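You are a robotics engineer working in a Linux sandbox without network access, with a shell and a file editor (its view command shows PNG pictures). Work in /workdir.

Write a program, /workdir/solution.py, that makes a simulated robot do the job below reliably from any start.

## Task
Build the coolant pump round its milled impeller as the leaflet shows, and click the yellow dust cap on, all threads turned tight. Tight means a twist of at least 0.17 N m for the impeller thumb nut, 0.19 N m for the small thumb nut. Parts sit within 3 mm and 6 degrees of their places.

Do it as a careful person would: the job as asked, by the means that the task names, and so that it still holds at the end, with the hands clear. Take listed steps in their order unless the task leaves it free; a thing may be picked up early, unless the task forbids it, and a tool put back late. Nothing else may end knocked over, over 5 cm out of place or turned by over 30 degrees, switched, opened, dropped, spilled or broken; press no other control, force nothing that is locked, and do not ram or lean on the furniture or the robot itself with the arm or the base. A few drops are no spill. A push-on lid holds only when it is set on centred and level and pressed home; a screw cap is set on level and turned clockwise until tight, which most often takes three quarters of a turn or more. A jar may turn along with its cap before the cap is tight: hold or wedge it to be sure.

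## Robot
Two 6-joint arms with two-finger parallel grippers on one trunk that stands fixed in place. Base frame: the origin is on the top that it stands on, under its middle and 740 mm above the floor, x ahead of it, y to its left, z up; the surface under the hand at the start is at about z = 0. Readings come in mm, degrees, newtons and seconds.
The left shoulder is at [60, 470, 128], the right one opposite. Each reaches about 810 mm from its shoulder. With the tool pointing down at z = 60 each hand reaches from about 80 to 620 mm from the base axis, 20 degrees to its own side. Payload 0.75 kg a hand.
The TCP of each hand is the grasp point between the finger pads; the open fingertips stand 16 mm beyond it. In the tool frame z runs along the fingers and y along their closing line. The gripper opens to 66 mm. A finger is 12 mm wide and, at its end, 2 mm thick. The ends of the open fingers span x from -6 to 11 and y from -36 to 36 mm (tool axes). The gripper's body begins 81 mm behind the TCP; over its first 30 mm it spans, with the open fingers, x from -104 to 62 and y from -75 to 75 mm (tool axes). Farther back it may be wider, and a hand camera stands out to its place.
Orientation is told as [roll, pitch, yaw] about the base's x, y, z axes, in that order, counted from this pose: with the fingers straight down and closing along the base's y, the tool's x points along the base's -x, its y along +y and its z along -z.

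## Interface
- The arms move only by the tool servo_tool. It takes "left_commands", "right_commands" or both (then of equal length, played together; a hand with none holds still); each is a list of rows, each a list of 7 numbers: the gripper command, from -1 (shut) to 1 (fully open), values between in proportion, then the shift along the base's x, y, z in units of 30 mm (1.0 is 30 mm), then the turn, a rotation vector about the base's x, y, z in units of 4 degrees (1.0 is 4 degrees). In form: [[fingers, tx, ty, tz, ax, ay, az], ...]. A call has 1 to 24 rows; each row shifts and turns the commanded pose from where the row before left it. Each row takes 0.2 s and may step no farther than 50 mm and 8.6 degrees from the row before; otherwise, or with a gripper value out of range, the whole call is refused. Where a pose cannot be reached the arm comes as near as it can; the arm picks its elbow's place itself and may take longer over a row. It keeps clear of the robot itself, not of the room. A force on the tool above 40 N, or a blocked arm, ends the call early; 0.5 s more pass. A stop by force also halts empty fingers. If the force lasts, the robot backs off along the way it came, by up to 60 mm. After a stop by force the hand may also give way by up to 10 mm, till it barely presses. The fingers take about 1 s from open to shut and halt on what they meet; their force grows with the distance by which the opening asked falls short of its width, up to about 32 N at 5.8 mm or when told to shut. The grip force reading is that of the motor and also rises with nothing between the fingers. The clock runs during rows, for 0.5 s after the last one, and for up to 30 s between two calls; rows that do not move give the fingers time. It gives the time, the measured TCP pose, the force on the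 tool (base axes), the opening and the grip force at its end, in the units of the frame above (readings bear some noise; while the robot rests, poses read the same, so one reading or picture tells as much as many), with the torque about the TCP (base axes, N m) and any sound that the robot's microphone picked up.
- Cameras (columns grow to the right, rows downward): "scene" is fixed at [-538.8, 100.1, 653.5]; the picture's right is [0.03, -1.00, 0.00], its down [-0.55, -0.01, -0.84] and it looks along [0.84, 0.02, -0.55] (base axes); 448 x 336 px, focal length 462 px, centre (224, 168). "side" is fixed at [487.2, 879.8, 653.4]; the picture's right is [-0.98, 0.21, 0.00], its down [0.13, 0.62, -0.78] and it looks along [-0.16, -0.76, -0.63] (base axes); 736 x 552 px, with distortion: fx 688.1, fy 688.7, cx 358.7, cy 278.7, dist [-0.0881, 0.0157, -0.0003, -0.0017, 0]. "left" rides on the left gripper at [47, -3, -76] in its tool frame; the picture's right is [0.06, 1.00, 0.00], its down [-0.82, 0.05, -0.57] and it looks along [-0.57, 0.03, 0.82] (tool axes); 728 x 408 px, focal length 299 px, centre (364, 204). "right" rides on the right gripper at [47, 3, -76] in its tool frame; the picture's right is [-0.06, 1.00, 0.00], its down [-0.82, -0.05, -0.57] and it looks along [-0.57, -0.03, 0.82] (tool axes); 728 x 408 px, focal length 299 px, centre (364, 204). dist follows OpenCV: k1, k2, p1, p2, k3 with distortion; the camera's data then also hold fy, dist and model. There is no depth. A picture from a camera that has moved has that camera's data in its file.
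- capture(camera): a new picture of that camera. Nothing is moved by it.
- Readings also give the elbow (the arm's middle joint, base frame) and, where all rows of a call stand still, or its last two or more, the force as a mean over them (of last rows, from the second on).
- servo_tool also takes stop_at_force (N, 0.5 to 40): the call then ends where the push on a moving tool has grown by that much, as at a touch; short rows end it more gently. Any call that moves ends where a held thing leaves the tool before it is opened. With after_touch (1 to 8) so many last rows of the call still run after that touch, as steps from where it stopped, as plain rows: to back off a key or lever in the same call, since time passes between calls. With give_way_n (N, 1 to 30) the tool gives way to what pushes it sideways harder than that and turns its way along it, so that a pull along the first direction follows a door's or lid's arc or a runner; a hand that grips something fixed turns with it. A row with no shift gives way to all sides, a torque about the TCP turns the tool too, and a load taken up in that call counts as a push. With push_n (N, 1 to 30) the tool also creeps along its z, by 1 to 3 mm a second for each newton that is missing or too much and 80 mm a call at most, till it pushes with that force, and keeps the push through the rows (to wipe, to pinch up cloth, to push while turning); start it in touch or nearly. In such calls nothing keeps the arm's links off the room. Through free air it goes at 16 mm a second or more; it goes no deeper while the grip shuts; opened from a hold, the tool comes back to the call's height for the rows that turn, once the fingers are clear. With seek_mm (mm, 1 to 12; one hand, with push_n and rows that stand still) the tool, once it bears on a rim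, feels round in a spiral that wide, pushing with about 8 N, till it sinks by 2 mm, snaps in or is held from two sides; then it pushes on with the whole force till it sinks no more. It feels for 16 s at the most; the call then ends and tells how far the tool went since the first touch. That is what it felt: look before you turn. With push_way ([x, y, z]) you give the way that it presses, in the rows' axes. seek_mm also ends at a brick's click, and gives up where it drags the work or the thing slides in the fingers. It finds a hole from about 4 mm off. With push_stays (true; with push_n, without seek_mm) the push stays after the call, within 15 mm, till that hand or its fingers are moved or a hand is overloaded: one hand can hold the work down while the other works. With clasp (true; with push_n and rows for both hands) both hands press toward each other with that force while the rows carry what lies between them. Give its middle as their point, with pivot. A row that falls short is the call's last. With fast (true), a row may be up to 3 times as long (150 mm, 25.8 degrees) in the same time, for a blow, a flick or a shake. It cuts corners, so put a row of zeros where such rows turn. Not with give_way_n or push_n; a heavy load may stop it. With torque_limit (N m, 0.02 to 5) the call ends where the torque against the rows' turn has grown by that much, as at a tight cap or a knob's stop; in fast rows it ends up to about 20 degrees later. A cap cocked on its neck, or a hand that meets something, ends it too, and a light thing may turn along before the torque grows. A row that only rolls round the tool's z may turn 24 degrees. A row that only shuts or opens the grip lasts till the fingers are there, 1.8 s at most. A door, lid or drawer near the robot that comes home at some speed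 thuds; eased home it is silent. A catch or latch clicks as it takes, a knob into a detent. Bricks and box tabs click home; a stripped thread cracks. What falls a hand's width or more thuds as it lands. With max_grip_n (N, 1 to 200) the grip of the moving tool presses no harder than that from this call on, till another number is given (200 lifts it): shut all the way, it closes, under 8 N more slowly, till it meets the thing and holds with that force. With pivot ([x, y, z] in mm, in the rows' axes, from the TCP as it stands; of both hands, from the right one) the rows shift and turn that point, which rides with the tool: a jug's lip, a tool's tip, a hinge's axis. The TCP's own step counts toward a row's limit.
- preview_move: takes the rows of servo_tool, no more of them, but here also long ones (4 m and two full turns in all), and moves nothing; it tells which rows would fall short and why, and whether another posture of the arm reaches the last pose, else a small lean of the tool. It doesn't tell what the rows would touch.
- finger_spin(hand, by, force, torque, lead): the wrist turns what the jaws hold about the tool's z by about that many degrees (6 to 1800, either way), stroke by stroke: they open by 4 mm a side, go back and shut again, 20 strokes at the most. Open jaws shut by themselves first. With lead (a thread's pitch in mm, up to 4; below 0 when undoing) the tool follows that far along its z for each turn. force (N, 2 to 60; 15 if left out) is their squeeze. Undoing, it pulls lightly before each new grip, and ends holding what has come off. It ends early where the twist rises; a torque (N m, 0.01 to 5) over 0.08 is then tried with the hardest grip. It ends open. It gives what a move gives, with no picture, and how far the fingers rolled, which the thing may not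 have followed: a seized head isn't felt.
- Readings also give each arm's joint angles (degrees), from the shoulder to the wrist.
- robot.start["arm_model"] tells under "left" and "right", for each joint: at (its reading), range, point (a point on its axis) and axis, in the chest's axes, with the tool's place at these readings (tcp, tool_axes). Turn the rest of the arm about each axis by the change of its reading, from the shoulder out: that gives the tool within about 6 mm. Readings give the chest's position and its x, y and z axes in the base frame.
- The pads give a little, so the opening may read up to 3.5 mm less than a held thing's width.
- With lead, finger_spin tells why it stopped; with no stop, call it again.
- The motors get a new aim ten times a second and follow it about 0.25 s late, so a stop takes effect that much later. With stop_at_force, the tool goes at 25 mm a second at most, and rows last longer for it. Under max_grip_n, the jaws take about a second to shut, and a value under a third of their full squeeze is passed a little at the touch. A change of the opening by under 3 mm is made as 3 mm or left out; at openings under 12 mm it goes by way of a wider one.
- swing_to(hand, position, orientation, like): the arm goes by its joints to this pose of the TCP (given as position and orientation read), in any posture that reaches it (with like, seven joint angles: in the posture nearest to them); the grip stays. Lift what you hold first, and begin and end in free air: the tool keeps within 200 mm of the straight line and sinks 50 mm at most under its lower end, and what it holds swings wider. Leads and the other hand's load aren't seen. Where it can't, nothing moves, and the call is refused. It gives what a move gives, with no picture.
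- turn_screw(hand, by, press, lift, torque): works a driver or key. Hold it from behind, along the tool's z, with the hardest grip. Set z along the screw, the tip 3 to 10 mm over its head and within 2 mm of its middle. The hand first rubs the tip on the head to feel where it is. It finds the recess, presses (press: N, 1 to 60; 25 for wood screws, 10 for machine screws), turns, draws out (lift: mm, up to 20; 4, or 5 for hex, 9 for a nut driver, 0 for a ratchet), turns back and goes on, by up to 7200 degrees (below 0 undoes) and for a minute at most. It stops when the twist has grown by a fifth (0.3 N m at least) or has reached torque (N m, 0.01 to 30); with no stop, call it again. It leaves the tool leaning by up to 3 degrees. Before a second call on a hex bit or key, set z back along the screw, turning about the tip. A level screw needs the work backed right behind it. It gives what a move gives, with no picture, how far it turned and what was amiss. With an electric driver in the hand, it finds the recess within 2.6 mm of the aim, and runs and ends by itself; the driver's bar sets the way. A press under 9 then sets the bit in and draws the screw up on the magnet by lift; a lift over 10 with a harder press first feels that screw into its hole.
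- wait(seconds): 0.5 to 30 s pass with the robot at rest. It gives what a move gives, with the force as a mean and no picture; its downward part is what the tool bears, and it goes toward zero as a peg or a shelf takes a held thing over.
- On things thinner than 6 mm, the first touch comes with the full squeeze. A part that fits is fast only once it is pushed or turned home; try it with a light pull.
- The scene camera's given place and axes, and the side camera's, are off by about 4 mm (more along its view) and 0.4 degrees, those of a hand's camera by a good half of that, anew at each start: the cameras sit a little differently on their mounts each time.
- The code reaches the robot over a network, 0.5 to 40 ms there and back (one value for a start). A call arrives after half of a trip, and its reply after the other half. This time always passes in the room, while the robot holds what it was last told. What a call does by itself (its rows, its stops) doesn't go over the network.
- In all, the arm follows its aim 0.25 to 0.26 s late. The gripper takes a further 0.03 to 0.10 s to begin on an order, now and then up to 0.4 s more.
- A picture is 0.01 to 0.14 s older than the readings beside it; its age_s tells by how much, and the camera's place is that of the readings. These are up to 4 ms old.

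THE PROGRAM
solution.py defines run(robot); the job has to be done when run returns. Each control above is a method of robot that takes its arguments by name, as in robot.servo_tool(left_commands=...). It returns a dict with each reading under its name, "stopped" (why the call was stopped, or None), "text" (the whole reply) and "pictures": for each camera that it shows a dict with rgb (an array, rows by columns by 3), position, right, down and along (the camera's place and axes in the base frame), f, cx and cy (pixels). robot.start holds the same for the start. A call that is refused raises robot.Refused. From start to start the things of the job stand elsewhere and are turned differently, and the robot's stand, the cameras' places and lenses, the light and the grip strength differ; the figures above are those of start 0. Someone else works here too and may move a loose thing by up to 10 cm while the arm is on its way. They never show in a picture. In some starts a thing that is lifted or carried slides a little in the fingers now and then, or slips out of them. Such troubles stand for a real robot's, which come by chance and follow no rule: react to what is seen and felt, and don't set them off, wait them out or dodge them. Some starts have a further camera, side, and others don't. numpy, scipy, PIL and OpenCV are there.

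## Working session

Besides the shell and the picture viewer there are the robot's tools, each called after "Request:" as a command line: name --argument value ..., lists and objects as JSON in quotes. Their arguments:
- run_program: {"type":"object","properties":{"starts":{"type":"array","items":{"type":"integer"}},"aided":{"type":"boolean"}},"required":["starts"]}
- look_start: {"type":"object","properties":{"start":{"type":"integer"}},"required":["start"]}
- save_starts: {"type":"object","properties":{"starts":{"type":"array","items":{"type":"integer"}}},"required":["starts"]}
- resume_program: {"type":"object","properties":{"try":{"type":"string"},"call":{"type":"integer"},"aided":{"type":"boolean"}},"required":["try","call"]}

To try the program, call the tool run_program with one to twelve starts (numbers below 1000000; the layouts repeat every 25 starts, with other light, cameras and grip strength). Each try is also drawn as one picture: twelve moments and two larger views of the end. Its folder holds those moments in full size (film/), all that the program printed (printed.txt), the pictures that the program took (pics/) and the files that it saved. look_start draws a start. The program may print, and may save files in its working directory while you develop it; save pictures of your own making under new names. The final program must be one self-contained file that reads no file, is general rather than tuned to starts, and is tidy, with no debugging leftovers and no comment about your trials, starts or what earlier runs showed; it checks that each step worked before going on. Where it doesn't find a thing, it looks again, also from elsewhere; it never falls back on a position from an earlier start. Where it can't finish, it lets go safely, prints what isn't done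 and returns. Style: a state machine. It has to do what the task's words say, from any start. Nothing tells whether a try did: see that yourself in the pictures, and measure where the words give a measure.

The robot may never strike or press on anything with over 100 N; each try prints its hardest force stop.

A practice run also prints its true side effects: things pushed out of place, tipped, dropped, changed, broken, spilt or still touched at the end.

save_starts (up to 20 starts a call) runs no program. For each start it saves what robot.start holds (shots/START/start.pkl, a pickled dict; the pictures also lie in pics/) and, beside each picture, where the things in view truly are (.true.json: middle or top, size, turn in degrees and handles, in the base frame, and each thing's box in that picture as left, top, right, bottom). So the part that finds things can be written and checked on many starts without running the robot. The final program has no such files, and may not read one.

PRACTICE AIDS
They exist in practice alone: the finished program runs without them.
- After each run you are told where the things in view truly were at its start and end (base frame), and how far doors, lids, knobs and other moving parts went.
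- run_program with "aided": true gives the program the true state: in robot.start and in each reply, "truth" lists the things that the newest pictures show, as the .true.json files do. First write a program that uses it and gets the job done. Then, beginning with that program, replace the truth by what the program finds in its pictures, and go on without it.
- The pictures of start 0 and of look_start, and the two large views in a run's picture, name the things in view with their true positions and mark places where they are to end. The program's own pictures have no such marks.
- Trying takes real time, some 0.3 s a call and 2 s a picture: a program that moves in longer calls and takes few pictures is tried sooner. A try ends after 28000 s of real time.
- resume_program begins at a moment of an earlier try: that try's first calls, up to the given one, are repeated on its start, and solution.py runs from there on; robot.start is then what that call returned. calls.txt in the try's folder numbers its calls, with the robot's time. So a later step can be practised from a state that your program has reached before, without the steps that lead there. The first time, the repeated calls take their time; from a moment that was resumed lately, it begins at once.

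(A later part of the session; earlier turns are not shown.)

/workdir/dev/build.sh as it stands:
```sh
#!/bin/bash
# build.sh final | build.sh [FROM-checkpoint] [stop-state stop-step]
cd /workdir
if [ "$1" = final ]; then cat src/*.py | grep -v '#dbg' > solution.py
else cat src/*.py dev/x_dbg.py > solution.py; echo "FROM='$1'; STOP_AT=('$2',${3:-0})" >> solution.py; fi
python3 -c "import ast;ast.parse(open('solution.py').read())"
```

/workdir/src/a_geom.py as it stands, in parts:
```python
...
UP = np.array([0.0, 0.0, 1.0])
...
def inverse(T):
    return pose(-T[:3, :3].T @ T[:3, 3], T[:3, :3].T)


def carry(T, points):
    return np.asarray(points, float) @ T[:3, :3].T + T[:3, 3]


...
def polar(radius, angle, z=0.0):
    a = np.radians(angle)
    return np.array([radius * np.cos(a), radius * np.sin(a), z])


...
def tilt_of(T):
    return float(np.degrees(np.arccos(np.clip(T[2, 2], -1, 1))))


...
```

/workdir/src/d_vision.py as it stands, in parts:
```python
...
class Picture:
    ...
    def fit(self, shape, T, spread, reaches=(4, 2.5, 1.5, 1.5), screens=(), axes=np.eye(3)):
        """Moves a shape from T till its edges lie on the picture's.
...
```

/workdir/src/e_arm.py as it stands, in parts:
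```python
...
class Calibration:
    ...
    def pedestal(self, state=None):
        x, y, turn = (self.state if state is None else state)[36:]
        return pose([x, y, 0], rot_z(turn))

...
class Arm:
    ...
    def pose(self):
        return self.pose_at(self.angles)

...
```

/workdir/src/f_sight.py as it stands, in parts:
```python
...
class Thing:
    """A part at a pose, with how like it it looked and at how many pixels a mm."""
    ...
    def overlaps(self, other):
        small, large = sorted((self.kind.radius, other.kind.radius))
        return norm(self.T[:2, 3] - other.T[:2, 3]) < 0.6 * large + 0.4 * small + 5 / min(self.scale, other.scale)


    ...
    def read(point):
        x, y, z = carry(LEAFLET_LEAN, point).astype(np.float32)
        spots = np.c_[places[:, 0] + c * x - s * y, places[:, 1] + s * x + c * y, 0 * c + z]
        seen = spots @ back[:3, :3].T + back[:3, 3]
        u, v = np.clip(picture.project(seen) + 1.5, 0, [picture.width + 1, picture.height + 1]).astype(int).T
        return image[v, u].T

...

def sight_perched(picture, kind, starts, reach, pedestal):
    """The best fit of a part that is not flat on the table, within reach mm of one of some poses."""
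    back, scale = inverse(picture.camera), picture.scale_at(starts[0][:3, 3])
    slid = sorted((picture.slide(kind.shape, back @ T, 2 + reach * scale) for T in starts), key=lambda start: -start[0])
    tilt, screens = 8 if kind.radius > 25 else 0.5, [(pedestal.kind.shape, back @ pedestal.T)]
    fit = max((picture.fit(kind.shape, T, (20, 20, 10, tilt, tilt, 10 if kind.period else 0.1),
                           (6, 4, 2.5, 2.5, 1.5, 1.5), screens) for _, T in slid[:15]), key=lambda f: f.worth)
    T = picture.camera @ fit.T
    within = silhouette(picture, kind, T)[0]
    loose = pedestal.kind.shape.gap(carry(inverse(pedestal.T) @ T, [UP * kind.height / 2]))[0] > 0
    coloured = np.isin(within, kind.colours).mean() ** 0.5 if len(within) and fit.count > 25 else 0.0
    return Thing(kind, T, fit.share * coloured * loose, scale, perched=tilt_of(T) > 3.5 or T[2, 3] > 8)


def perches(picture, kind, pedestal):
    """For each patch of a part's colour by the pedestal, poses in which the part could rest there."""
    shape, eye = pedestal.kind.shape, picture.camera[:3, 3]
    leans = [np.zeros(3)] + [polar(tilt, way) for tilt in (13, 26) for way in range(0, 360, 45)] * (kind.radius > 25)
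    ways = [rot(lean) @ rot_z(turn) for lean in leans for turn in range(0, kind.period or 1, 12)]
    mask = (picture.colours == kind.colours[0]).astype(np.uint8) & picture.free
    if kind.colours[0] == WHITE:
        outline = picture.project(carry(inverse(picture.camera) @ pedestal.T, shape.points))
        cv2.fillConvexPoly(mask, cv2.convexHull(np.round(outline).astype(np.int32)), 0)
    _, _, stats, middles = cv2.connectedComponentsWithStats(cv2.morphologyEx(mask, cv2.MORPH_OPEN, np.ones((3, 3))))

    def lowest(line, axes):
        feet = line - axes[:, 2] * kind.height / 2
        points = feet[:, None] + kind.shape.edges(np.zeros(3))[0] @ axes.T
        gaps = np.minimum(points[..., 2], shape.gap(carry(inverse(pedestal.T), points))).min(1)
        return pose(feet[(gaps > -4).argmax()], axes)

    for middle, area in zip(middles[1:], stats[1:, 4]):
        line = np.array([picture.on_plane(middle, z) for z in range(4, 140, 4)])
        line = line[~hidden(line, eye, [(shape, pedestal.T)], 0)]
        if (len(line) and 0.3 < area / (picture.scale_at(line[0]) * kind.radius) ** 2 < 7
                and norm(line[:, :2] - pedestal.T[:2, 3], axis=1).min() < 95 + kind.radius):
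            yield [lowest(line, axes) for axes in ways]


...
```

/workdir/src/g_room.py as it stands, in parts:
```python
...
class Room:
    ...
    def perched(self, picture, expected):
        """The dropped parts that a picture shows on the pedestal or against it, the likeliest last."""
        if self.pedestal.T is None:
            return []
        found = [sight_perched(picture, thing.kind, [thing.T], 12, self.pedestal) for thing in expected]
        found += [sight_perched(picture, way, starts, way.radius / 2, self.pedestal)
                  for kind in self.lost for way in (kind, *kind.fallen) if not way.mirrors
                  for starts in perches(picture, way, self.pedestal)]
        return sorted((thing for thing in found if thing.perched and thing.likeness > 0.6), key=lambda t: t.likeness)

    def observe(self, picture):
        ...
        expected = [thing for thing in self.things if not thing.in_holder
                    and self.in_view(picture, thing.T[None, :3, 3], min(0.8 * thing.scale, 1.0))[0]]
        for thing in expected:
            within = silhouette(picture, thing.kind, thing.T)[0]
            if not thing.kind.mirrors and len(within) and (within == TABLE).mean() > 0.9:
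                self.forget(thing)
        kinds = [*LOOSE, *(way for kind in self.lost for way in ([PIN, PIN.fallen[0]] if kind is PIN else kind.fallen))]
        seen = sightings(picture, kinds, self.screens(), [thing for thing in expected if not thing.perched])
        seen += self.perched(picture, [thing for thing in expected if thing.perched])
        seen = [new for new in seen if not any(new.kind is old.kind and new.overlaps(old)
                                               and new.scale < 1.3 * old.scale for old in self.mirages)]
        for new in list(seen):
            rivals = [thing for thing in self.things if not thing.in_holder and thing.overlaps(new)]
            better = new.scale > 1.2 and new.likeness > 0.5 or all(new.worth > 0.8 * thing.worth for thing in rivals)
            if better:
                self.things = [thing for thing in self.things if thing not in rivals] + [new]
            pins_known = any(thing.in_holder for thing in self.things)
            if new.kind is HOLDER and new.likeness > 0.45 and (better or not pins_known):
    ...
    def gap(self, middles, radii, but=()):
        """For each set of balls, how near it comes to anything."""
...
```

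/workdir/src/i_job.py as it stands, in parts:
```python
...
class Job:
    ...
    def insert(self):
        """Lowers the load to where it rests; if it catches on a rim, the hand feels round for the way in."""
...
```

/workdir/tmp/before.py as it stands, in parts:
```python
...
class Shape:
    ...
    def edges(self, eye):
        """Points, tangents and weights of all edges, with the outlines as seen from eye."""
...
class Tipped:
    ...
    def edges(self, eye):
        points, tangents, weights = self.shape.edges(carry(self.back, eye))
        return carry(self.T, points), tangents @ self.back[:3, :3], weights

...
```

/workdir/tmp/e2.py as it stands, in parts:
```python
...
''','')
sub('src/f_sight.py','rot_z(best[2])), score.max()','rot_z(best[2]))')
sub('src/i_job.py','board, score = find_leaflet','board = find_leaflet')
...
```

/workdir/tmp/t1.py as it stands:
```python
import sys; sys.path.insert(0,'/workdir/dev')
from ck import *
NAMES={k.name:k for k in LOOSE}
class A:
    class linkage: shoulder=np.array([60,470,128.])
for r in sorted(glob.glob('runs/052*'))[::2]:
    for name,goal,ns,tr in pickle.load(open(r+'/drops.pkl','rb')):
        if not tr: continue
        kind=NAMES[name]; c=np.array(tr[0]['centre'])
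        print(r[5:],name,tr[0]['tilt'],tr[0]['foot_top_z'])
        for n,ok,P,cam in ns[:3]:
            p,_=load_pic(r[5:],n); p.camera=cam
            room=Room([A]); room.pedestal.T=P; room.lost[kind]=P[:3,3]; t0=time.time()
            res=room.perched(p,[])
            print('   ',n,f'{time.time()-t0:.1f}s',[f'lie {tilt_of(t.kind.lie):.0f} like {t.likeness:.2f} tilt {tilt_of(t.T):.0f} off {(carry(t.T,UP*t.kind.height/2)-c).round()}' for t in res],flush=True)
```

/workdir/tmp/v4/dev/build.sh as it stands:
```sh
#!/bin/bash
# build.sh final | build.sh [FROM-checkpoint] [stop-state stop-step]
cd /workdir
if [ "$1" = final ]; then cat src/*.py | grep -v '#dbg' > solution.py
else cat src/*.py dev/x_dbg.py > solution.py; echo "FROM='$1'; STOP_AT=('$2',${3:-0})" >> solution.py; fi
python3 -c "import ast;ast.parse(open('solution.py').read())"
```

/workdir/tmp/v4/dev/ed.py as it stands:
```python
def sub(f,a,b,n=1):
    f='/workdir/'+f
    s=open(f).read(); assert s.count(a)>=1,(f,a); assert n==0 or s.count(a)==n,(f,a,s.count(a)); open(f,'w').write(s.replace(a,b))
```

```bash
cd /workdir; python3 - <<'E'
import sys; sys.path.insert(0,'dev')
from ed import sub
sub('src/f_sight.py','''    leans = [np.zeros(3)] + [polar(tilt, way) for tilt in (13, 26) for way in range(0, 360, 45)] * (kind.radius > 25)
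''','''    leans = [np.zeros(3)] + [polar(tilt, way) for tilt in (13, 26) for way in range(0, 360, 45) if kind.radius > 25]
''')
sub('src/f_sight.py','''def sight_perched(''','''def headroom(kind, feet, axes, pedestal):
    """How far a part with these axes keeps from the table and the pedestal, at each of some places of its foot."""
    points = feet[:, None] + kind.shape.edges(np.zeros(3))[0] @ axes.T
    return np.minimum(points[..., 2], pedestal.kind.shape.gap(carry(inverse(pedestal.T), points))).min(1)


def sight_perched(''')
sub('src/f_sight.py','''    loose = pedestal.kind.shape.gap(carry(inverse(pedestal.T) @ T, [UP * kind.height / 2]))[0] > 0
    coloured = np.isin(within, kind.colours).mean() ** 0.5 if len(within) and fit.count > 25 else 0.0
    return Thing(kind, T, fit.share * coloured * loose, scale, perched=tilt_of(T) > 3.5 or T[2, 3] > 8)
''','''    loose = pedestal.kind.shape.gap(carry(inverse(pedestal.T) @ T, [UP * kind.height / 2]))[0] > 0
    rests = abs(headroom(kind, T[None, :3, 3], T[:3, :3], pedestal)[0]) < 9
    coloured = np.isin(within, kind.colours).mean() ** 0.5 if len(within) and fit.count > 25 else 0.0
    return Thing(kind, T, fit.share * coloured * loose * rests, scale, perched=tilt_of(T) > 3.5 or T[2, 3] > 8)
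''')
sub('src/f_sight.py','''        points = feet[:, None] + kind.shape.edges(np.zeros(3))[0] @ axes.T
        gaps = np.minimum(points[..., 2], shape.gap(carry(inverse(pedestal.T), points))).min(1)
        return pose(feet[(gaps > -4).argmax()], axes)
''','''        return pose(feet[(headroom(kind, feet, axes, pedestal) > -4).argmax()], axes)
''')
sub('src/g_room.py','''        seen += self.perched(picture, [thing for thing in expected if thing.perched])
''','''        seen += [new for new in self.perched(picture, [thing for thing in expected if thing.perched])
                 if not any(new.overlaps(other) and other.likeness > new.likeness for other in seen)]
''')
sub('src/g_room.py','thing.likeness > 0.6), key=lambda t: t.likeness)','thing.likeness > 0.65), key=lambda t: t.likeness)')
E
sed -i 's/\[::2\]:/[:]:/' tmp/t1.py; timeout 500 python3 tmp/t1.py | awk '/^052/{printf "\n%s", $0; next} {printf " |%s", $0}' | sed 's/  */ /g'
```

```text
052_start45001 casing 20 [-8.0, 87.0] | 60 2.3s ['lie 0 like 0.79 tilt 20 off [-2. -0. -1.]'] | 63 2.5s ['lie 0 like 0.82 tilt 20 off [-1. -1. -2.]'] | 67 2.6s []
052_start45001 impeller 124 [-18.0, 53.0] | 98 0.3s [] | 101 0.3s [] | 105 0.7s []
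052_start45001 bronze spacer 0 [12.0, 21.0] | 133 0.6s [] | 136 0.2s [] | 140 0.4s []
052_start45001 dust cap 0 [40.0, 53.0] | 168 0.7s ['lie 0 like 0.91 tilt 0 off [ 0. 1. -0.]'] | 171 0.4s ['lie 0 like 0.81 tilt 0 off [ 0. 1. -0.]'] | 175 0.9s ['lie 0 like 0.88 tilt 0 off [ 1. 0. -0.]']
052_start45003 inlet cover 124 [-52.0, 92.0] | 60 1.4s [] | 63 0.7s [] | 67 2.7s []
052_start45003 casing 23 [-1.0, 81.0] | 111 2.5s [] | 114 2.3s ['lie 0 like 0.67 tilt 23 off [ 3. 2. -2.]'] | 118 2.3s ['lie 0 like 0.74 tilt 22 off [ 3. 2. -2.]']
052_start45003 shaft seal 0 [40.0, 49.0] | 147 0.2s ['lie 0 like 0.80 tilt 0 off [ 1. 0. -1.]'] | 150 0.2s ['lie 0 like 0.83 tilt 0 off [ 2. -1. -2.]'] | 154 0.4s []
052_start45003 dust cap 0 [40.0, 53.0] | 188 1.0s ['lie 0 like 0.75 tilt 0 off [ 1. 0. -1.]'] | 191 0.8s ['lie 0 like 0.83 tilt 0 off [ 1. 1. -2.]'] | 195 0.5s ['lie 0 like 0.90 tilt 0 off [ 1. 1. -2.]']
052_start45006 inlet cover 124 [-52.0, 92.0] | 60 1.4s [] | 63 0.0s [] | 67 2.1s []
052_start45006 impeller 0 [0.0, 31.0] | 99 0.5s [] | 102 0.9s [] | 106 0.7s ['lie 0 like 0.76 tilt 47 off [-136. -96. 6.]']
052_start45006 dust cap 0 [0.0, 13.0] | 140 0.4s [] | 143 0.2s [] | 147 0.4s []
052_start45006 small thumb nut 0 [0.0, 16.0] | 175 0.4s [] | 178 0.4s [] | 182 0.0s []
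052_start45009 casing 90 [-19.0, 142.0] | 93 2.4s [] | 96 2.2s [] | 100 0.0s []
052_start45009 bronze spacer 0 [40.0, 49.0] | 151 0.2s ['lie 0 like 0.81 tilt 0 off [-5. 7. -6.]'] | 154 0.3s [] | 158 0.4s ['lie 0 like 0.87 tilt 0 off [-7. 7. -5.]']
052_start45009 impeller thumb nut 90 [-3.0, 25.0] | 186 1.0s [] | 189 0.7s [] | 193 1.0s []
052_start45012 casing 24 [-5.0, 94.0] | 60 2.6s ['lie 0 like 0.87 tilt 24 off [ 0. 3. -2.]'] | 63 2.5s ['lie 0 like 0.81 tilt 24 off [ 0. 3. -2.]'] | 67 2.5s ['lie 0 like 0.82 tilt 24 off [ 1. 2. -2.]']
052_start45012 inlet cover 15 [-1.0, 63.0] | 101 1.4s ['lie 0 like 0.81 tilt 15 off [ 3. 13. -3.]'] | 104 0.8s ['lie 0 like 0.88 tilt 15 off [ 3. 12. -3.]'] | 108 2.1s ['lie 0 like 0.84 tilt 15 off [ 3. 12. -3.]']
052_start45012 impeller thumb nut 0 [40.0, 61.0] | 144 2.0s ['lie 0 like 0.73 tilt 0 off [-2. -1. -2.]'] | 147 1.7s ['lie 0 like 0.76 tilt 0 off [-1. -0. -3.]'] | 151 2.2s ['lie 0 like 0.65 tilt 0 off [ -9. -5. -12.]']
052_start45012 dust cap 180 [0.0, 13.0] | 185 0.9s [] | 188 0.5s [] | 192 0.5s []
052_start45014 inlet cover 27 [-1.0, 81.0] | 60 2.1s ['lie 0 like 0.68 tilt 19 off [-0. 9. -5.]'] | 63 0.8s [] | 67 2.0s []
052_start45014 casing 6 [-1.0, 54.0] | 95 2.6s ['lie 0 like 0.86 tilt 6 off [ 2. -0. -1.]'] | 98 2.3s ['lie 0 like 0.89 tilt 6 off [ 1. -0. -1.]'] | 102 0.0s []
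052_start45014 impeller thumb nut 0 [0.0, 21.0] | 136 1.2s [] | 139 1.0s [] | 143 2.8s []
052_start45014 small thumb nut 0 [40.0, 56.0] | 177 0.4s ['lie 0 like 0.84 tilt 0 off [ 3. -0. 1.]'] | 180 0.7s ['lie 0 like 0.84 tilt 0 off [ 2. -2. 0.]'] | 184 0.4s ['lie 0 like 0.79 tilt 0 off [ 4. -1. 1.]']
052_start45016 inlet cover 0 [0.0, 38.0] | 60 0.8s [] | 63 0.8s [] | 67 2.1s []
052_start45016 dust cap 75 [59.0, 109.0] | 138 0.6s [] | 141 0.6s [] | 145 0.4s []
052_start45016 bronze spacer 0 [40.0, 49.0] | 173 0.3s ['lie 0 like 0.87 tilt 0 off [-1. 4. -3.]'] | 176 0.4s [] | 180 0.2s []
052_start45020 casing 26 [-3.0, 89.0] | 60 2.5s ['lie 0 like 0.82 tilt 26 off [ 3. -1. -0.]'] | 63 2.4s ['lie 0 like 0.82 tilt 27 off [ 3. -2. -1.]'] | 67 2.4s ['lie 0 like 0.92 tilt 26 off [ 3. -2. -0.]']
052_start45020 inlet cover 25 [-13.0, 84.0] | 95 1.5s ['lie 0 like 0.87 tilt 25 off [-4. -8. 4.]'] | 98 2.1s ['lie 0 like 0.86 tilt 26 off [-4. -8. 5.]'] | 102 1.3s []
052_start45020 shaft seal 0 [40.0, 49.0] | 182 0.4s ['lie 0 like 0.86 tilt 0 off [ 1. 1. -1.]'] | 185 0.3s [] | 189 0.7s ['lie 0 like 0.85 tilt 0 off [ 2. 0. -2.]']
```

```bash
cd /workdir; sed -i 's/kind.radius > 25/kind.radius > 30/' src/f_sight.py; grep -n "radius > 30" src/f_sight.py; dev/build.sh; cat tmp/x_perch.py >> solution.py; python3 -c "import ast;ast.parse(open('solution.py').read())"; tar czf bak/v17.tgz src dev
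```

```text
152:    tilt, screens = 8 if kind.radius > 30 else 0.5, [(pedestal.kind.shape, back @ pedestal.T)]
166:    leans = [np.zeros(3)] + [polar(tilt, way) for tilt in (13, 26) for way in range(0, 360, 45) if kind.radius > 30]
```

Request:
run_program --starts '[46001,46006,46012,46014,46018,46020]' --aided true

```text
start 46001: the program ran to its end; ended at 1060 s after 891 calls; force stops 0; side effects: none; picture: runs/053_start46001/film.png
truly, at the start (base frame, mm): shaft seal middle [285.0, 310.0, 5.0], turned 135.0 degrees; bronze spacer middle [364.0, 406.0, 5.0], turned -119.0 degrees; milled impeller middle [409.0, 349.0, 16.0], turned 99.0 degrees; dowel pin middle [153.0, -97.0, 24.0], turned -110.0 degrees; dowel pin middle [136.0, -144.0, 24.0], turned -110.0 degrees; pump casing middle [559.0, 285.0, 20.0], turned 41.0 degrees; inlet cover middle [77.0, 216.0, 19.0], turned -1.0 degrees; impeller thumb nut middle [355.0, 502.0, 11.0], turned -47.0 degrees; dust cap middle [26.0, -174.0, 7.0], turned -151.0 degrees; small thumb nut middle [105.0, 38.0, 8.0], turned 61.0 degrees; small thumb nut middle [357.0, 16.0, 8.0], turned -138.0 degrees; small thumb nut middle [229.0, -24.0, 8.0], turned 58.0 degrees; leaflet middle [497.0, -170.0, 133.0], turned -137.0 degrees
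truly, at the end (base frame, mm): pump casing middle [275.0, 117.0, 60.0], turned -135.0 degrees; inlet cover middle [279.0, 131.0, 99.0], turned -15.0 degrees; dust cap middle [276.0, 119.0, 115.0], turned -144.0 degrees; small thumb nut middle [313.0, 83.0, 96.0], turned 101.0 degrees; small thumb nut middle [225.0, 106.0, 96.0], turned -64.0 degrees; small thumb nut middle [289.0, 171.0, 96.0], turned -169.0 degrees; pump pedestal middle [276.0, 120.0, 51.0], turned -135.0 degrees; dowel holder middle [145.0, -121.0, 10.0], turned -110.0 degrees; leaflet middle [497.0, -170.0, 133.0], turned -137.0 degrees
[105] FELL bronze spacer [(array([123., -16.,   5.]), 0)]
[105] Trouble: the bronze spacer has slipped out of the fingers
[357] Tight: impeller thumb nut, 0.26 N m, 6.1 turns
[432] FELL inlet cover [(array([ -56., -125.,   19.]), 0)]
[432] Trouble: the inlet cover has slipped out of the fingers
[560] Tight: small thumb nut, 0.34 N m, 6.0 turns
[647] Tight: small thumb nut, 0.28 N m, 6.0 turns
[747] Tight: small thumb nut, 0.30 N m, 6.0 turns
[774] FELL dust cap [(array([-188.,   28.,    7.]), 180)]
[774] Trouble: the dust cap has slipped out of the fingers
[889] The cap has clicked on.
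[891] The pump is built.
calls 891 cpu 135

start 46006: the program ran to its end; ended at 1048 s after 849 calls; force stops 1, the hardest at 40 N; side effects: none; picture: runs/053_start46006/film.png
truly, at the start (base frame, mm): shaft seal middle [415.0, 177.0, 5.0], turned -171.0 degrees; bronze spacer middle [217.0, 213.0, 5.0], turned 95.0 degrees; milled impeller middle [537.0, 288.0, 16.0], turned -122.0 degrees; dowel pin middle [7.0, -110.0, 24.0], turned -113.0 degrees; dowel pin middle [-13.0, -156.0, 24.0], turned -113.0 degrees; pump casing middle [388.0, 387.0, 20.0], turned 165.0 degrees; inlet cover middle [204.0, -184.0, 19.0], turned -54.0 degrees; impeller thumb nut middle [107.0, 248.0, 11.0], turned -141.0 degrees; dust cap middle [-37.0, -356.0, 7.0], turned -172.0 degrees; small thumb nut middle [42.0, -279.0, 8.0], turned -110.0 degrees; small thumb nut middle [206.0, 144.0, 8.0], turned 19.0 degrees; small thumb nut middle [321.0, 168.0, 8.0], turned -108.0 degrees; leaflet middle [535.0, -145.0, 133.0], turned -128.0 degrees
truly, at the end (base frame, mm): milled impeller middle [241.0, 14.0, 73.0], turned -138.0 degrees; pump casing middle [239.0, 13.0, 60.0], turned -135.0 degrees; inlet cover middle [229.0, 11.0, 99.0], turned 105.0 degrees; impeller thumb nut middle [241.0, 14.0, 99.0], turned -86.0 degrees; dust cap middle [-37.0, -356.0, 7.0], turned -172.0 degrees; small thumb nut middle [42.0, -279.0, 8.0], turned -110.0 degrees; small thumb nut middle [278.0, -23.0, 102.0], turned -90.0 degrees; small thumb nut middle [312.0, -108.0, 8.0], turned 165.0 degrees; dowel holder middle [-2.0, -132.0, 10.0], turned -113.0 degrees; pump pedestal middle [241.0, 14.0, 51.0], turned -135.0 degrees; leaflet middle [535.0, -145.0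, 133.0], turned -128.0 degrees
[106] FELL bronze spacer [(array([-44.,  11.,  45.]), 0)]
[106] Trouble: the bronze spacer has slipped out of the fingers
[401] Tight: impeller thumb nut, 0.27 N m, 6.0 turns
[480] FELL inlet cover [(array([ 68., 100.,  27.]), 8)]
[480] Trouble: the inlet cover has slipped out of the fingers
[592] FELL small thumb nut [(array([351.,  64.,   8.]), 0), (array([  3.,  54., 102.]), 0), (array([-164.,  -48.,    8.]), 0)]
[592] Trouble: the small thumb nut has slipped out of the fingers
[834] Giving up: lining up the small thumb nut has failed 10 times
[849] Not done: small thumb nut, small thumb nut, small thumb nut, dust cap
calls 849 cpu 120

start 46012: the program ran to its end; ended at 620 s after 517 calls; force stops 0; side effects: none; picture: runs/053_start46012/film.png
truly, at the start (base frame, mm): shaft seal middle [192.0, 142.0, 5.0], turned -43.0 degrees; bronze spacer middle [282.0, 366.0, 5.0], turned -131.0 degrees; milled impeller middle [364.0, 246.0, 16.0], turned 52.0 degrees; dowel pin middle [66.0, -93.0, 24.0], turned -99.0 degrees; dowel pin middle [57.0, -142.0, 24.0], turned -99.0 degrees; pump casing middle [445.0, 149.0, 20.0], turned -136.0 degrees; inlet cover middle [196.0, -224.0, 19.0], turned 138.0 degrees; impeller thumb nut middle [437.0, -40.0, 11.0], turned 180.0 degrees; dust cap middle [-41.0, -214.0, 7.0], turned 156.0 degrees; small thumb nut middle [301.0, -120.0, 8.0], turned -28.0 degrees; small thumb nut middle [101.0, 194.0, 8.0], turned 61.0 degrees; small thumb nut middle [238.0, -113.0, 8.0], turned -147.0 degrees; pump pedestal middle [276.0, 49.0, 51.0], turned -135.0 degrees; leaflet middle [547.0, -203.0, 133.0], turned -138.0 degrees; dowel holder middle [61.0, -117.0, 10.0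], turned -99.0 degrees
truly, at the end (base frame, mm): milled impeller middle [276.0, 49.0, 73.0], turned 42.0 degrees; dowel pin middle [326.0, 63.0, 46.0], turned -75.0 degrees; dowel pin middle [239.0, 86.0, 46.0], turned -118.0 degrees; pump casing middle [445.0, 149.0, 20.0], turned -136.0 degrees; inlet cover middle [196.0, -224.0, 19.0], turned 138.0 degrees; impeller thumb nut middle [226.0, 75.0, 51.0], turned -128.0 degrees; dust cap middle [-41.0, -214.0, 7.0], turned 156.0 degrees; small thumb nut middle [301.0, -120.0, 8.0], turned -28.0 degrees; small thumb nut middle [101.0, 194.0, 8.0], turned 61.0 degrees; small thumb nut middle [238.0, -113.0, 8.0], turned -147.0 degrees; dowel holder middle [62.0, -119.0, 10.0], turned -99.0 degrees; pump pedestal middle [276.0, 49.0, 51.0], turned -135.0 degrees; leaflet middle [547.0, -203.0, 133.0], turned -138.0 degrees
[279] Trouble: the impeller thumb nut has slipped out of the fingers
[345] FELL impeller thumb nut [(array([ 17., -52.,  51.]), 0)]
[345] Trouble: the impeller thumb nut has slipped out of the fingers
[513] Giving up: finding the impeller thumb nut has failed 6 times
[517] Not done: impeller thumb nut, casing, inlet cover, small thumb nut, small thumb nut, small thumb nut, dust cap
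calls 517 cpu 127

start 46014: the program ran to its end; ended at 700 s after 568 calls; force stops 0; side effects: none; picture: runs/053_start46014/film.png
truly, at the start (base frame, mm): bronze spacer middle [107.0, 183.0, 5.0], turned 159.0 degrees; milled impeller middle [330.0, 192.0, 16.0], turned 78.0 degrees; dowel pin middle [7.0, -196.0, 24.0], turned -100.0 degrees; dowel pin middle [-2.0, -245.0, 24.0], turned -100.0 degrees; pump casing middle [436.0, 81.0, 20.0], turned -7.0 degrees; inlet cover middle [181.0, -279.0, 19.0], turned 166.0 degrees; impeller thumb nut middle [332.0, -151.0, 11.0], turned -36.0 degrees; dust cap middle [59.0, -332.0, 7.0], turned 148.0 degrees; small thumb nut middle [236.0, 247.0, 8.0], turned 94.0 degrees; small thumb nut middle [-89.0, -153.0, 8.0], turned -49.0 degrees; small thumb nut middle [-106.0, -360.0, 8.0], turned 151.0 degrees; pump pedestal middle [205.0, -21.0, 51.0], turned -135.0 degrees; leaflet middle [573.0, -198.0, 133.0], turned -135.0 degrees; dowel holder middle [2.0, -220.0, 10.0], turned -100.0 degrees
truly, at the end (base frame, mm): milled impeller middle [205.0, -21.0, 73.0], turned 46.0 degrees; dowel pin middle [168.0, 16.0, 46.0], turned -134.0 degrees; pump casing middle [436.0, 81.0, 20.0], turned -7.0 degrees; inlet cover middle [181.0, -279.0, 19.0], turned 166.0 degrees; impeller thumb nut middle [220.0, -61.0, 51.0], turned 2.0 degrees; dust cap middle [59.0, -332.0, 7.0], turned 148.0 degrees; small thumb nut middle [236.0, 247.0, 8.0], turned 94.0 degrees; small thumb nut middle [-89.0, -153.0, 8.0], turned -49.0 degrees; small thumb nut middle [-106.0, -360.0, 8.0], turned 151.0 degrees; dowel holder middle [3.0, -220.0, 10.0], turned -100.0 degrees; pump pedestal middle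 [205.0, -21.0, 51.0], turned -135.0 degrees; leaflet middle [573.0, -198.0, 133.0], turned -135.0 degrees
[326] FELL impeller thumb nut [(array([20., 36., 51.]), 0)]
[326] Trouble: the impeller thumb nut has slipped out of the fingers
[568] Giving up: finding the impeller thumb nut has failed 6 times
[568] Not done: impeller thumb nut, casing, inlet cover, small thumb nut, small thumb nut, small thumb nut, dust cap
calls 568 cpu 128

start 46018: the program ran to its end; ended at 1252 s after 1005 calls; force stops 0; side effects: none; picture: runs/053_start46018/film.png
truly, at the start (base frame, mm): shaft seal middle [363.0, 42.0, 5.0], turned 71.0 degrees; bronze spacer middle [226.0, 304.0, 5.0], turned -177.0 degrees; milled impeller middle [487.0, 365.0, 16.0], turned -42.0 degrees; dowel pin middle [26.0, -88.0, 24.0], turned -128.0 degrees; dowel pin middle [-5.0, -127.0, 24.0], turned -128.0 degrees; pump casing middle [401.0, 501.0, 20.0], turned 69.0 degrees; inlet cover middle [212.0, -52.0, 19.0], turned 61.0 degrees; impeller thumb nut middle [409.0, 218.0, 11.0], turned 31.0 degrees; dust cap middle [152.0, 56.0, 7.0], turned -122.0 degrees; small thumb nut middle [246.0, 240.0, 8.0], turned -71.0 degrees; small thumb nut middle [-104.0, 57.0, 8.0], turned -118.0 degrees; small thumb nut middle [16.0, -183.0, 8.0], turned 167.0 degrees; leaflet middle [475.0, -148.0, 133.0], turned -139.0 degrees; pump pedestal middle [276.0, 120.0, 51.0], turned -135.0 degrees; dowel holder middle [10.0, -107.0, 10.0], turned -128.0 degrees
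truly, at the end (base frame, mm): pump casing middle [274.0, 118.0, 60.0], turned -135.0 degrees; inlet cover middle [264.0, 117.0, 99.0], turned 104.0 degrees; dust cap middle [276.0, 120.0, 115.0], turned -76.0 degrees; small thumb nut middle [225.0, 107.0, 96.0], turned 166.0 degrees; small thumb nut middle [313.0, 83.0, 96.0], turned -1.0 degrees; small thumb nut middle [289.0, 171.0, 96.0], turned 179.0 degrees; pump pedestal middle [276.0, 120.0, 51.0], turned -135.0 degrees; leaflet middle [475.0, -148.0, 133.0], turned -139.0 degrees; dowel holder middle [10.0, -106.0, 10.0], turned -129.0 degrees
[105] FELL bronze spacer [(array([-34., -43.,  45.]), 0)]
[105] Trouble: the bronze spacer has slipped out of the fingers
[370] Tight: impeller thumb nut, 0.29 N m, 6.0 turns
[446] FELL inlet cover [(array([-70.,  90.,  27.]), 8)]
[446] Trouble: the inlet cover has slipped out of the fingers
[580] Tight: small thumb nut, 0.32 N m, 6.1 turns
[701] Tight: small thumb nut, 0.33 N m, 6.1 turns
[728] FELL small thumb nut [(array([  31., -164.,    8.]), 180), (array([ 3., 47., 96.]), 0), (array([-43., -33.,  96.]), 0)]
[728] Trouble: the small thumb nut has slipped out of the fingers
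[960] Tight: small thumb nut, 0.29 N m, 6.1 turns
[1003] The cap has clicked on.
[1005] The pump is built.
calls 1005 cpu 197

start 46020: the program ran to its end; ended at 1047 s after 869 calls; force stops 0; side effects: none; picture: runs/053_start46020/film.png
truly, at the start (base frame, mm): shaft seal middle [345.0, 263.0, 5.0], turned -22.0 degrees; bronze spacer middle [426.0, 332.0, 5.0], turned 124.0 degrees; milled impeller middle [505.0, 384.0, 16.0], turned -128.0 degrees; dowel pin middle [55.0, -98.0, 24.0], turned -114.0 degrees; dowel pin middle [35.0, -144.0, 24.0], turned -114.0 degrees; pump casing middle [522.0, 191.0, 20.0], turned 68.0 degrees; inlet cover middle [195.0, -28.0, 19.0], turned -53.0 degrees; impeller thumb nut middle [364.0, 8.0, 11.0], turned 16.0 degrees; dust cap middle [112.0, -242.0, 7.0], turned 147.0 degrees; small thumb nut middle [279.0, 273.0, 8.0], turned -18.0 degrees; small thumb nut middle [124.0, 179.0, 8.0], turned -115.0 degrees; small thumb nut middle [155.0, -182.0, 8.0], turned -22.0 degrees; pump pedestal middle [276.0, 120.0, 51.0], turned -135.0 degrees; leaflet middle [434.0, -174.0, 133.0], turned -146.0 degrees
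truly, at the end (base frame, mm): milled impeller middle [276.0, 120.0, 73.0], turned -142.0 degrees; pump casing middle [274.0, 118.0, 60.0], turned -135.0 degrees; inlet cover middle [278.0, 132.0, 99.0], turned -15.0 degrees; impeller thumb nut middle [276.0, 120.0, 99.0], turned 91.0 degrees; dust cap middle [275.0, 120.0, 115.0], turned -117.0 degrees; small thumb nut middle [225.0, 107.0, 96.0], turned 11.0 degrees; small thumb nut middle [313.0, 83.0, 96.0], turned -105.0 degrees; small thumb nut middle [289.0, 171.0, 96.0], turned 106.0 degrees; dowel holder middle [45.0, -121.0, 10.0], turned -114.0 degrees; pump pedestal middle [276.0, 120.0, 51.0], turned -135.0 degrees
[304] FELL impeller thumb nut [(array([54.,  6., 51.]), 0)]
[304] Trouble: the impeller thumb nut has slipped out of the fingers
[399] Tight: impeller thumb nut, 0.27 N m, 6.0 turns
[474] FELL inlet cover [(array([-111.,   48.,   33.]), 30)]
[474] Trouble: the inlet cover has slipped out of the fingers
[614] Tight: small thumb nut, 0.29 N m, 6.0 turns
[734] Tight: small thumb nut, 0.31 N m, 6.0 turns
[820] Tight: small thumb nut, 0.30 N m, 6.1 turns
[867] The cap has clicked on.
[869] The pump is built.
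calls 869 cpu 121
```

```bash
cd /workdir; for s in 46012 46014; do echo == $s; grep -a -n "FELL" runs/053_start$s/log.txt | tail -1; awk '/FELL/{f=1} f' runs/053_start$s/log.txt | grep -a -v "^[23]" | head -60 | cut -c1-200; done
```

```text
== 46012
320:-1 [345] FELL impeller thumb nut [(array([ 17., -52.,  51.]), 0)]
-1 [345] FELL impeller thumb nut [(array([ 17., -52.,  51.]), 0)]
-1 [345] Trouble: the impeller thumb nut has slipped out of the fingers
0 [345] == recover impeller thumb nut t=0
0 [347] == carry_on impeller thumb nut t=374
0 [347] == find impeller thumb nut t=374
0 [347] == approach impeller thumb nut t=374
0 [347]  plan left lean 40 direct False [-85.2  25.2 107.2 -25.5  79.2 -31.2] [ -3.6 157.1   0.8]
1 [350]   sees 
0 [350] == find impeller thumb nut t=0
0 [350] == search impeller thumb nut t=0
1 [354]   sees dowel-holder 61,-123 0.90/0.4, inlet-cover 206,-219 0.79/0.4, small-nut 236,-117 0.88/0.4, casing-casing 447,148 0.68/0.3, small-nut 300,-123 0.85/0.4, dust-cap -41,-217 0.75/0.4, small
1 [354]   sees casing-casing 444,149 0.86/0.6, inlet-cover 201,-220 0.77/0.5, dowel-holder 59,-123 0.80/0.5, small-nut 298,-123 0.86/0.5, small-nut 235,-117 0.83/0.5, dust-cap -45,-218 0.67/0.4
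1 [358]   sees dowel-holder 61,-120 0.86/0.6, inlet-cover 203,-216 0.75/0.6, dust-cap -43,-217 0.85/0.5, small-nut 100,194 0.78/0.9, small-nut 236,-115 0.78/0.6, small-nut 443,94 0.35/0.9
1 [361]   sees dowel-holder 61,-119 0.85/0.7, inlet-cover 203,-216 0.80/0.6, dust-cap -42,-215 0.79/0.6, small-nut 237,-114 0.80/0.7, small-nut 100,194 0.66/1.2, impeller-nut 226,72 0.69/1.1
0 [361] == find impeller thumb nut t=0
0 [361] == approach impeller thumb nut t=0
0 [361]  plan left lean 0 direct True [-68.   21.1  95.2   1.3  63.   -7.1] [226.4  72.   34. ]
1 [364]   sees small-nut 300,-120 0.76/0.9, small-nut 236,-113 0.74/1.0
0 [364] == find impeller thumb nut t=0
0 [364] == search impeller thumb nut t=0
1 [368]   sees dowel-holder 61,-123 0.89/0.4, inlet-cover 206,-219 0.79/0.4, small-nut 299,-123 0.86/0.4, small-nut 236,-117 0.85/0.4, casing-casing 446,148 0.67/0.3, dust-cap -41,-217 0.74/0.4, small
1 [368]   sees casing-casing 444,149 0.86/0.6, dowel-holder 59,-123 0.82/0.5, inlet-cover 201,-220 0.77/0.5, small-nut 298,-123 0.86/0.5, small-nut 234,-117 0.83/0.5, dust-cap -45,-218 0.69/0.4
1 [372]   sees casing-casing 445,151 0.82/0.7
1 [378]   sees dowel-holder 62,-119 0.79/1.0, dust-cap -42,-213 0.79/1.2, small-nut 300,-119 0.79/1.1, small-nut 237,-113 0.70/1.1, small-nut 101,194 0.69/0.6
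1 [384]   sees dowel-holder 60,-120 0.85/0.6, inlet-cover 203,-217 0.78/0.5, small-nut 299,-119 0.80/0.6, small-nut 236,-113 0.76/0.6, small-nut 99,194 0.75/0.9, impeller-nut 227,71 0.65/0.8
0 [384] == find impeller thumb nut t=0
0 [384] == approach impeller thumb nut t=0
0 [384]  plan left lean 0 direct True [-68.   21.1  94.8   1.4  63.4 -22.2] [226.9  71.2  36.1]
1 [387]   sees small-nut 300,-119 0.75/1.0
0 [387] == find impeller thumb nut t=0
0 [387] == search impeller thumb nut t=0
1 [391]   sees dowel-holder 61,-123 0.91/0.4, inlet-cover 206,-219 0.79/0.4, small-nut 236,-117 0.87/0.4, small-nut 300,-123 0.85/0.4, casing-casing 447,148 0.68/0.3, dust-cap -41,-217 0.74/0.4, small
1 [391]   sees casing-casing 444,149 0.87/0.6, dowel-holder 59,-123 0.82/0.5, inlet-cover 201,-220 0.77/0.5, small-nut 234,-117 0.84/0.5, small-nut 299,-123 0.82/0.5, dust-cap -44,-218 0.70/0.4
1 [395]   sees casing-casing 444,151 0.81/0.7
1 [401]   sees dowel-holder 62,-119 0.80/1.0, dust-cap -42,-213 0.83/1.2, small-nut 300,-119 0.76/1.1, small-nut 236,-113 0.71/1.1, small-nut 101,193 0.68/0.6
1 [407]   sees dowel-holder 60,-119 0.84/0.6, inlet-cover 203,-217 0.75/0.5, small-nut 298,-119 0.80/0.6, small-nut 235,-113 0.77/0.6, small-nut 99,194 0.76/0.9
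1 [410]   sees casing-casing 445,152 0.83/1.1
1 [416]   sees inlet-cover 203,-215 0.71/0.9, small-nut 236,-114 0.78/0.8, small-nut 299,-120 0.78/0.7, dust-cap -42,-213 0.68/1.1
1 [422]   sees 
1 [425]   sees casing-casing 445,152 0.88/1.0, inlet-cover 203,-215 0.76/0.5, dowel-holder 63,-117 0.76/0.5, small-nut 300,-118 0.80/0.6, small-nut 237,-112 0.69/0.6
1 [431]   sees small-nut 98,192 0.73/0.5
1 [437]   sees 
1 [440]   sees 
1 [446]   sees dowel-holder 425,-366 0.43/1.1
1 [452]   sees 
1 [458]   sees inlet-cover 202,-215 0.74/1.1, small-nut 299,-119 0.72/1.1
1 [464]   sees 
1 [471]   sees 
1 [478]   sees 
1 [482]   sees casing-casing 445,152 0.85/0.7
0 [482] == search impeller thumb nut t=0
1 [486]   sees dowel-holder 61,-123 0.90/0.4, inlet-cover 206,-219 0.79/0.4, small-nut 236,-117 0.87/0.4, small-nut 300,-123 0.87/0.4, casing-casing 447,148 0.67/0.3, dust-cap -41,-217 0.73/0.4, small
1 [486]   sees casing-casing 444,149 0.86/0.6, dowel-holder 59,-123 0.82/0.5, inlet-cover 201,-220 0.77/0.5, small-nut 234,-117 0.84/0.5, small-nut 298,-123 0.83/0.5, dust-cap -44,-218 0.67/0.4, impel
0 [486] == find impeller thumb nut t=0
0 [486] == approach impeller thumb nut t=0
0 [486]  plan right lean 40 direct False [ 86.1  49.1  62.2  39.7  50.4 102.4] [  1.7 160.5   0.5]
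1 [490]   sees 
0 [490] == find impeller thumb nut t=0
0 [490] == search impeller thumb nut t=0
1 [494]   sees dowel-holder 61,-123 0.89/0.4, inlet-cover 206,-219 0.79/0.4, casing-casing 446,148 0.67/0.3, small-nut 236,-117 0.84/0.4, small-nut 299,-123 0.84/0.4, dust-cap -41,-217 0.73/0.4, small
== 46014
319:-1 [326] FELL impeller thumb nut [(array([20., 36., 51.]), 0)]
-1 [326] FELL impeller thumb nut [(array([20., 36., 51.]), 0)]
-1 [326] Trouble: the impeller thumb nut has slipped out of the fingers
0 [326] == recover impeller thumb nut t=0
0 [328] == carry_on impeller thumb nut t=332
0 [328] == find impeller thumb nut t=332
0 [328] == search impeller thumb nut t=332
1 [332]   sees dowel-holder -3,-228 0.89/0.4, inlet-cover 181,-275 0.80/0.3, casing-casing 425,73 0.69/0.3, small-nut -94,-161 0.86/0.4, small-nut -110,-370 0.85/0.4, dust-cap 54,-340 0.60/0.4, small-
1 [332]   sees dowel-holder 7,-219 0.88/0.4, inlet-cover 190,-266 0.76/0.4, casing-casing 440,83 0.70/0.3, small-nut -101,-360 0.86/0.4, small-nut -84,-152 0.85/0.4, small-nut 240,250 0.73/0.3, dust-c
0 [332] == find impeller thumb nut t=0
0 [332] == approach impeller thumb nut t=0
0 [332] == find impeller thumb nut t=0
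0 [332] == approach impeller thumb nut t=0
0 [332] == find impeller thumb nut t=0
0 [332] == search impeller thumb nut t=0
1 [334]   sees dowel-holder -3,-228 0.89/0.4, inlet-cover 181,-275 0.80/0.3, casing-casing 425,73 0.70/0.3, small-nut -94,-161 0.86/0.4, small-nut -110,-370 0.85/0.4, dust-cap 54,-340 0.61/0.4, small-
1 [334]   sees dowel-holder 7,-219 0.89/0.4, inlet-cover 190,-266 0.76/0.4, casing-casing 440,83 0.69/0.3, small-nut -101,-360 0.86/0.4, small-nut -85,-152 0.84/0.4, small-nut 240,250 0.73/0.3, dust-c
0 [334] == find impeller thumb nut t=0
0 [334] == approach impeller thumb nut t=0
0 [334]  plan right lean 30 direct False [ 75.8  41.3  64.3 -15.2 100.3 -30.8] [223.7 -56.8  37.7]
1 [338]   sees impeller-nut 224,-62 0.67/1.8
1 [338]  plan right lean 0 direct True [ 68.8  21.8  92.9  -0.4  65.  -68.6] [223.8 -62.1  37.1]
1 [341]   sees 
0 [341] == find impeller thumb nut t=0
0 [341] == search impeller thumb nut t=0
1 [345]   sees dowel-holder -3,-228 0.90/0.4, inlet-cover 181,-275 0.80/0.3, small-nut -94,-161 0.86/0.4, casing-casing 425,73 0.68/0.3, small-nut -110,-370 0.85/0.4, small-nut 226,238 0.63/0.3, dust-
1 [345]   sees dowel-holder 7,-219 0.88/0.4, inlet-cover 190,-266 0.76/0.4, casing-casing 440,83 0.70/0.3, small-nut -101,-360 0.86/0.4, small-nut -85,-152 0.84/0.4, small-nut 240,249 0.76/0.3, dust-c
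0 [345] == find impeller thumb nut t=0
0 [345] == approach impeller thumb nut t=0
0 [345]  plan right lean -20 direct False [ 65.9   9.9 113.   12.5  39.1 -34.4] [212.7 -67.7  37.3]
1 [349]   sees 
0 [349] == find impeller thumb nut t=0
0 [349] == search impeller thumb nut t=0
1 [353]   sees dowel-holder -3,-228 0.90/0.4, inlet-cover 181,-275 0.80/0.3, casing-casing 425,73 0.68/0.3, small-nut -94,-161 0.85/0.4, small-nut -110,-370 0.85/0.4, dust-cap 54,-340 0.61/0.4, small-
1 [353]   sees dowel-holder 7,-219 0.88/0.4, inlet-cover 190,-266 0.76/0.4, casing-casing 440,83 0.69/0.3, small-nut -101,-360 0.86/0.4, small-nut -85,-152 0.83/0.4, small-nut 240,250 0.74/0.3, dust-c
1 [357]   sees casing-casing 439,79 0.88/0.7, small-nut 241,245 0.75/0.6
1 [363]   sees dowel-holder 5,-221 0.83/0.6, inlet-cover 186,-270 0.78/0.6, casing-casing 438,78 0.74/1.1, small-nut -87,-154 0.77/0.6, dust-cap 60,-337 0.65/0.5
1 [369]   sees dowel-holder 4,-219 0.89/1.1, inlet-cover 185,-267 0.78/1.0, small-nut -87,-151 0.80/1.0
1 [375]   sees small-nut 239,246 0.69/1.0
1 [378]   sees small-nut 241,246 0.76/0.9
1 [384]   sees inlet-cover 186,-267 0.77/1.1, dowel-holder 5,-219 0.77/1.0
1 [390]   sees 
1 [394]   sees 
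1 [401]   sees dowel-holder 4,-217 0.88/1.1, dust-cap 59,-329 0.85/1.0, small-nut -88,-149 0.84/1.1, small-nut -106,-358 0.82/0.8
1 [404]   sees inlet-cover 186,-270 0.82/0.7, dust-cap 60,-333 0.88/0.7, dowel-holder 7,-224 0.71/0.6
1 [410]   sees 
1 [413]   sees 
1 [419]   sees 
1 [425]   sees 
1 [432]   sees 
1 [439]   sees casing-casing 437,78 0.73/0.7, small-nut 240,247 0.79/0.8
1 [445]   sees casing-casing 439,78 0.77/0.7, inlet-cover 188,-269 0.77/1.0, small-nut 243,242 0.69/0.5, impeller-nut120 224,-99 0.35/0.8
0 [445] == find impeller thumb nut t=0
0 [445] == approach impeller thumb nut t=0
0 [445]  plan right lean 40 direct False [ 47.1  23.2 110.3  47.5  60.2  54.7] [224.4 -99.1  -0.1]
1 [449]   sees 
0 [449] == find impeller thumb nut t=0
0 [449] == search impeller thumb nut t=0
1 [453]   sees dowel-holder -3,-228 0.91/0.4, inlet-cover 181,-275 0.79/0.3, casing-casing 425,73 0.69/0.3, small-nut -94,-161 0.85/0.4, small-nut -110,-370 0.85/0.4, dust-cap 54,-340 0.61/0.4, small-
1 [453]   sees dowel-holder 7,-219 0.89/0.4, inlet-cover 190,-266 0.76/0.4, casing-casing 440,83 0.70/0.3, small-nut -101,-360 0.86/0.4, small-nut -85,-152 0.83/0.4, small-nut 240,249 0.73/0.3, dust-c
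1 [457]   sees casing-casing 440,79 0.88/0.7, small-nut 242,245 0.74/0.6
```

```bash
cd /workdir; awk '/FELL small/{f=1} f' runs/053_start46006/log.txt | grep -a -v "^[123]" | head -50 | cut -c1-200
```

```text
-1 [592] FELL small thumb nut [(array([351.,  64.,   8.]), 0), (array([  3.,  54., 102.]), 0), (array([-164.,  -48.,    8.]), 0)]
-1 [592] Trouble: the small thumb nut has slipped out of the fingers
0 [592] == recover small thumb nut t=0
0 [594] == carry_on small thumb nut t=668
0 [594] == find small thumb nut t=668
0 [594] == approach small thumb nut t=668
0 [594]  plan left lean 0 direct False [-48.9  18.1 106.3  -2.4  54.5  -0.5] [319.8 171.4   0.8]
0 [601] == pick small thumb nut t=0
0 [614] == carry_on small thumb nut t=0
0 [614] == set_down small thumb nut t=0
0 [623]   set down at [89.5 61.1  0.7] tilt 0.11 lean 1.58 [-86.   21.2 101.4  -1.8  57.9  22.7] 15.20
0 [626] == approach small thumb nut t=706
0 [626]  plan right lean 0 direct True [86.4 41.7 65.6 -0.2 73.8 12.6] [89.5 61.1  0. ]
0 [633] == pick small thumb nut t=0
0 [646] == carry_on small thumb nut t=0
0 [646] == align small thumb nut t=0
0 [658] == insert small thumb nut t=0
0 [659]   sought [-4.9  6.9 18.4] [-5.0, -14.4, 14.3] ["right joints allow a turn about the tool's z of: [230.0, -120.0]", 'the right tool went since the first touch: [-5.2, 6.4, -0.3]']
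0 [659] == back_off small thumb nut t=749
0 [661] == align small thumb nut t=752
0 [664]   load share 0.79 [-0.2 -0.4  5.  -1.8  1.   0.1] w 23.40
0 [673] == insert small thumb nut t=0
0 [674]   sought [-7.8 -4.8 22.9] [-3.0, -14.4, 4.3] ["right joints allow a turn about the tool's z of: [230.0, -120.0]", 'the right tool went since the first touch: [-8.0, -5.4, -1.1]']
0 [679] == back_off small thumb nut t=781
0 [680] == align small thumb nut t=783
0 [692] == insert small thumb nut t=0
0 [693]   sought [-2.4  0.  23.7] [-10.0, -15.3, 9.5] ["right joints allow a turn about the tool's z of: [230.0, -120.0]", 'the right tool went since the first touch: [-2.7, -0.8, -1.8]']
0 [697] == back_off small thumb nut t=811
0 [698] == align small thumb nut t=813
0 [710] == insert small thumb nut t=0
0 [711]   sought [-0.7 -6.7 23.5] [-0.6, -7.9, 12.3] ["right joints allow a turn about the tool's z of: [240.0, -100.0]", 'the right tool went since the first touch: [-0.8, -7.0, -2.0]']
0 [711] == back_off small thumb nut t=838
0 [715] == align small thumb nut t=842
0 [727] == insert small thumb nut t=0
0 [728]   sought [ 2.2 -9.2 23.1] [7.6, 18.1, 13.8] ["right joints allow a turn about the tool's z of: [230.0, -110.0]", 'the right tool went since the first touch: [2.5, -9.6, -2.7]']
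0 [728] == back_off small thumb nut t=871
0 [731] == align small thumb nut t=874
0 [743] == insert small thumb nut t=0
0 [744]   sought [-6.4  2.4 23. ] [-4.9, -16.2, 10.6] ["right joints allow a turn about the tool's z of: [240.0, -100.0]", 'the right tool went since the first touch: [-7.5, 1.5, -3.3]']
0 [748] == back_off small thumb nut t=907
0 [749] == align small thumb nut t=909
0 [752]   load share 0.73 [-0.7  0.3  1.6  2.   3.8  0.2] w 22.70
0 [761] == insert small thumb nut t=0
0 [762]   sought [-2.  -3.6 23.9] [-3.9, -15.7, 10.1] ["right joints allow a turn about the tool's z of: [240.0, -110.0]", 'the right tool went since the first touch: [-3.5, -4.7, -5.2]']
0 [768]   stopped: stopped in row 2 (right hand): the force on the tool passed its limit at 40 N (the readings are from after the stop); the commanded pose is now the measured one
0 [768] == back_off small thumb nut t=941
0 [770] == align small thumb nut t=943
0 [770] == set_down small thumb nut t=943
0 [777]   set down at [ 300.2 -118.3    7.1] tilt 0.16 lean 8.20 [59.  23.6 99.4 -9.2 60.1  5. ] 11.90
0 [780] == approach small thumb nut t=957
```

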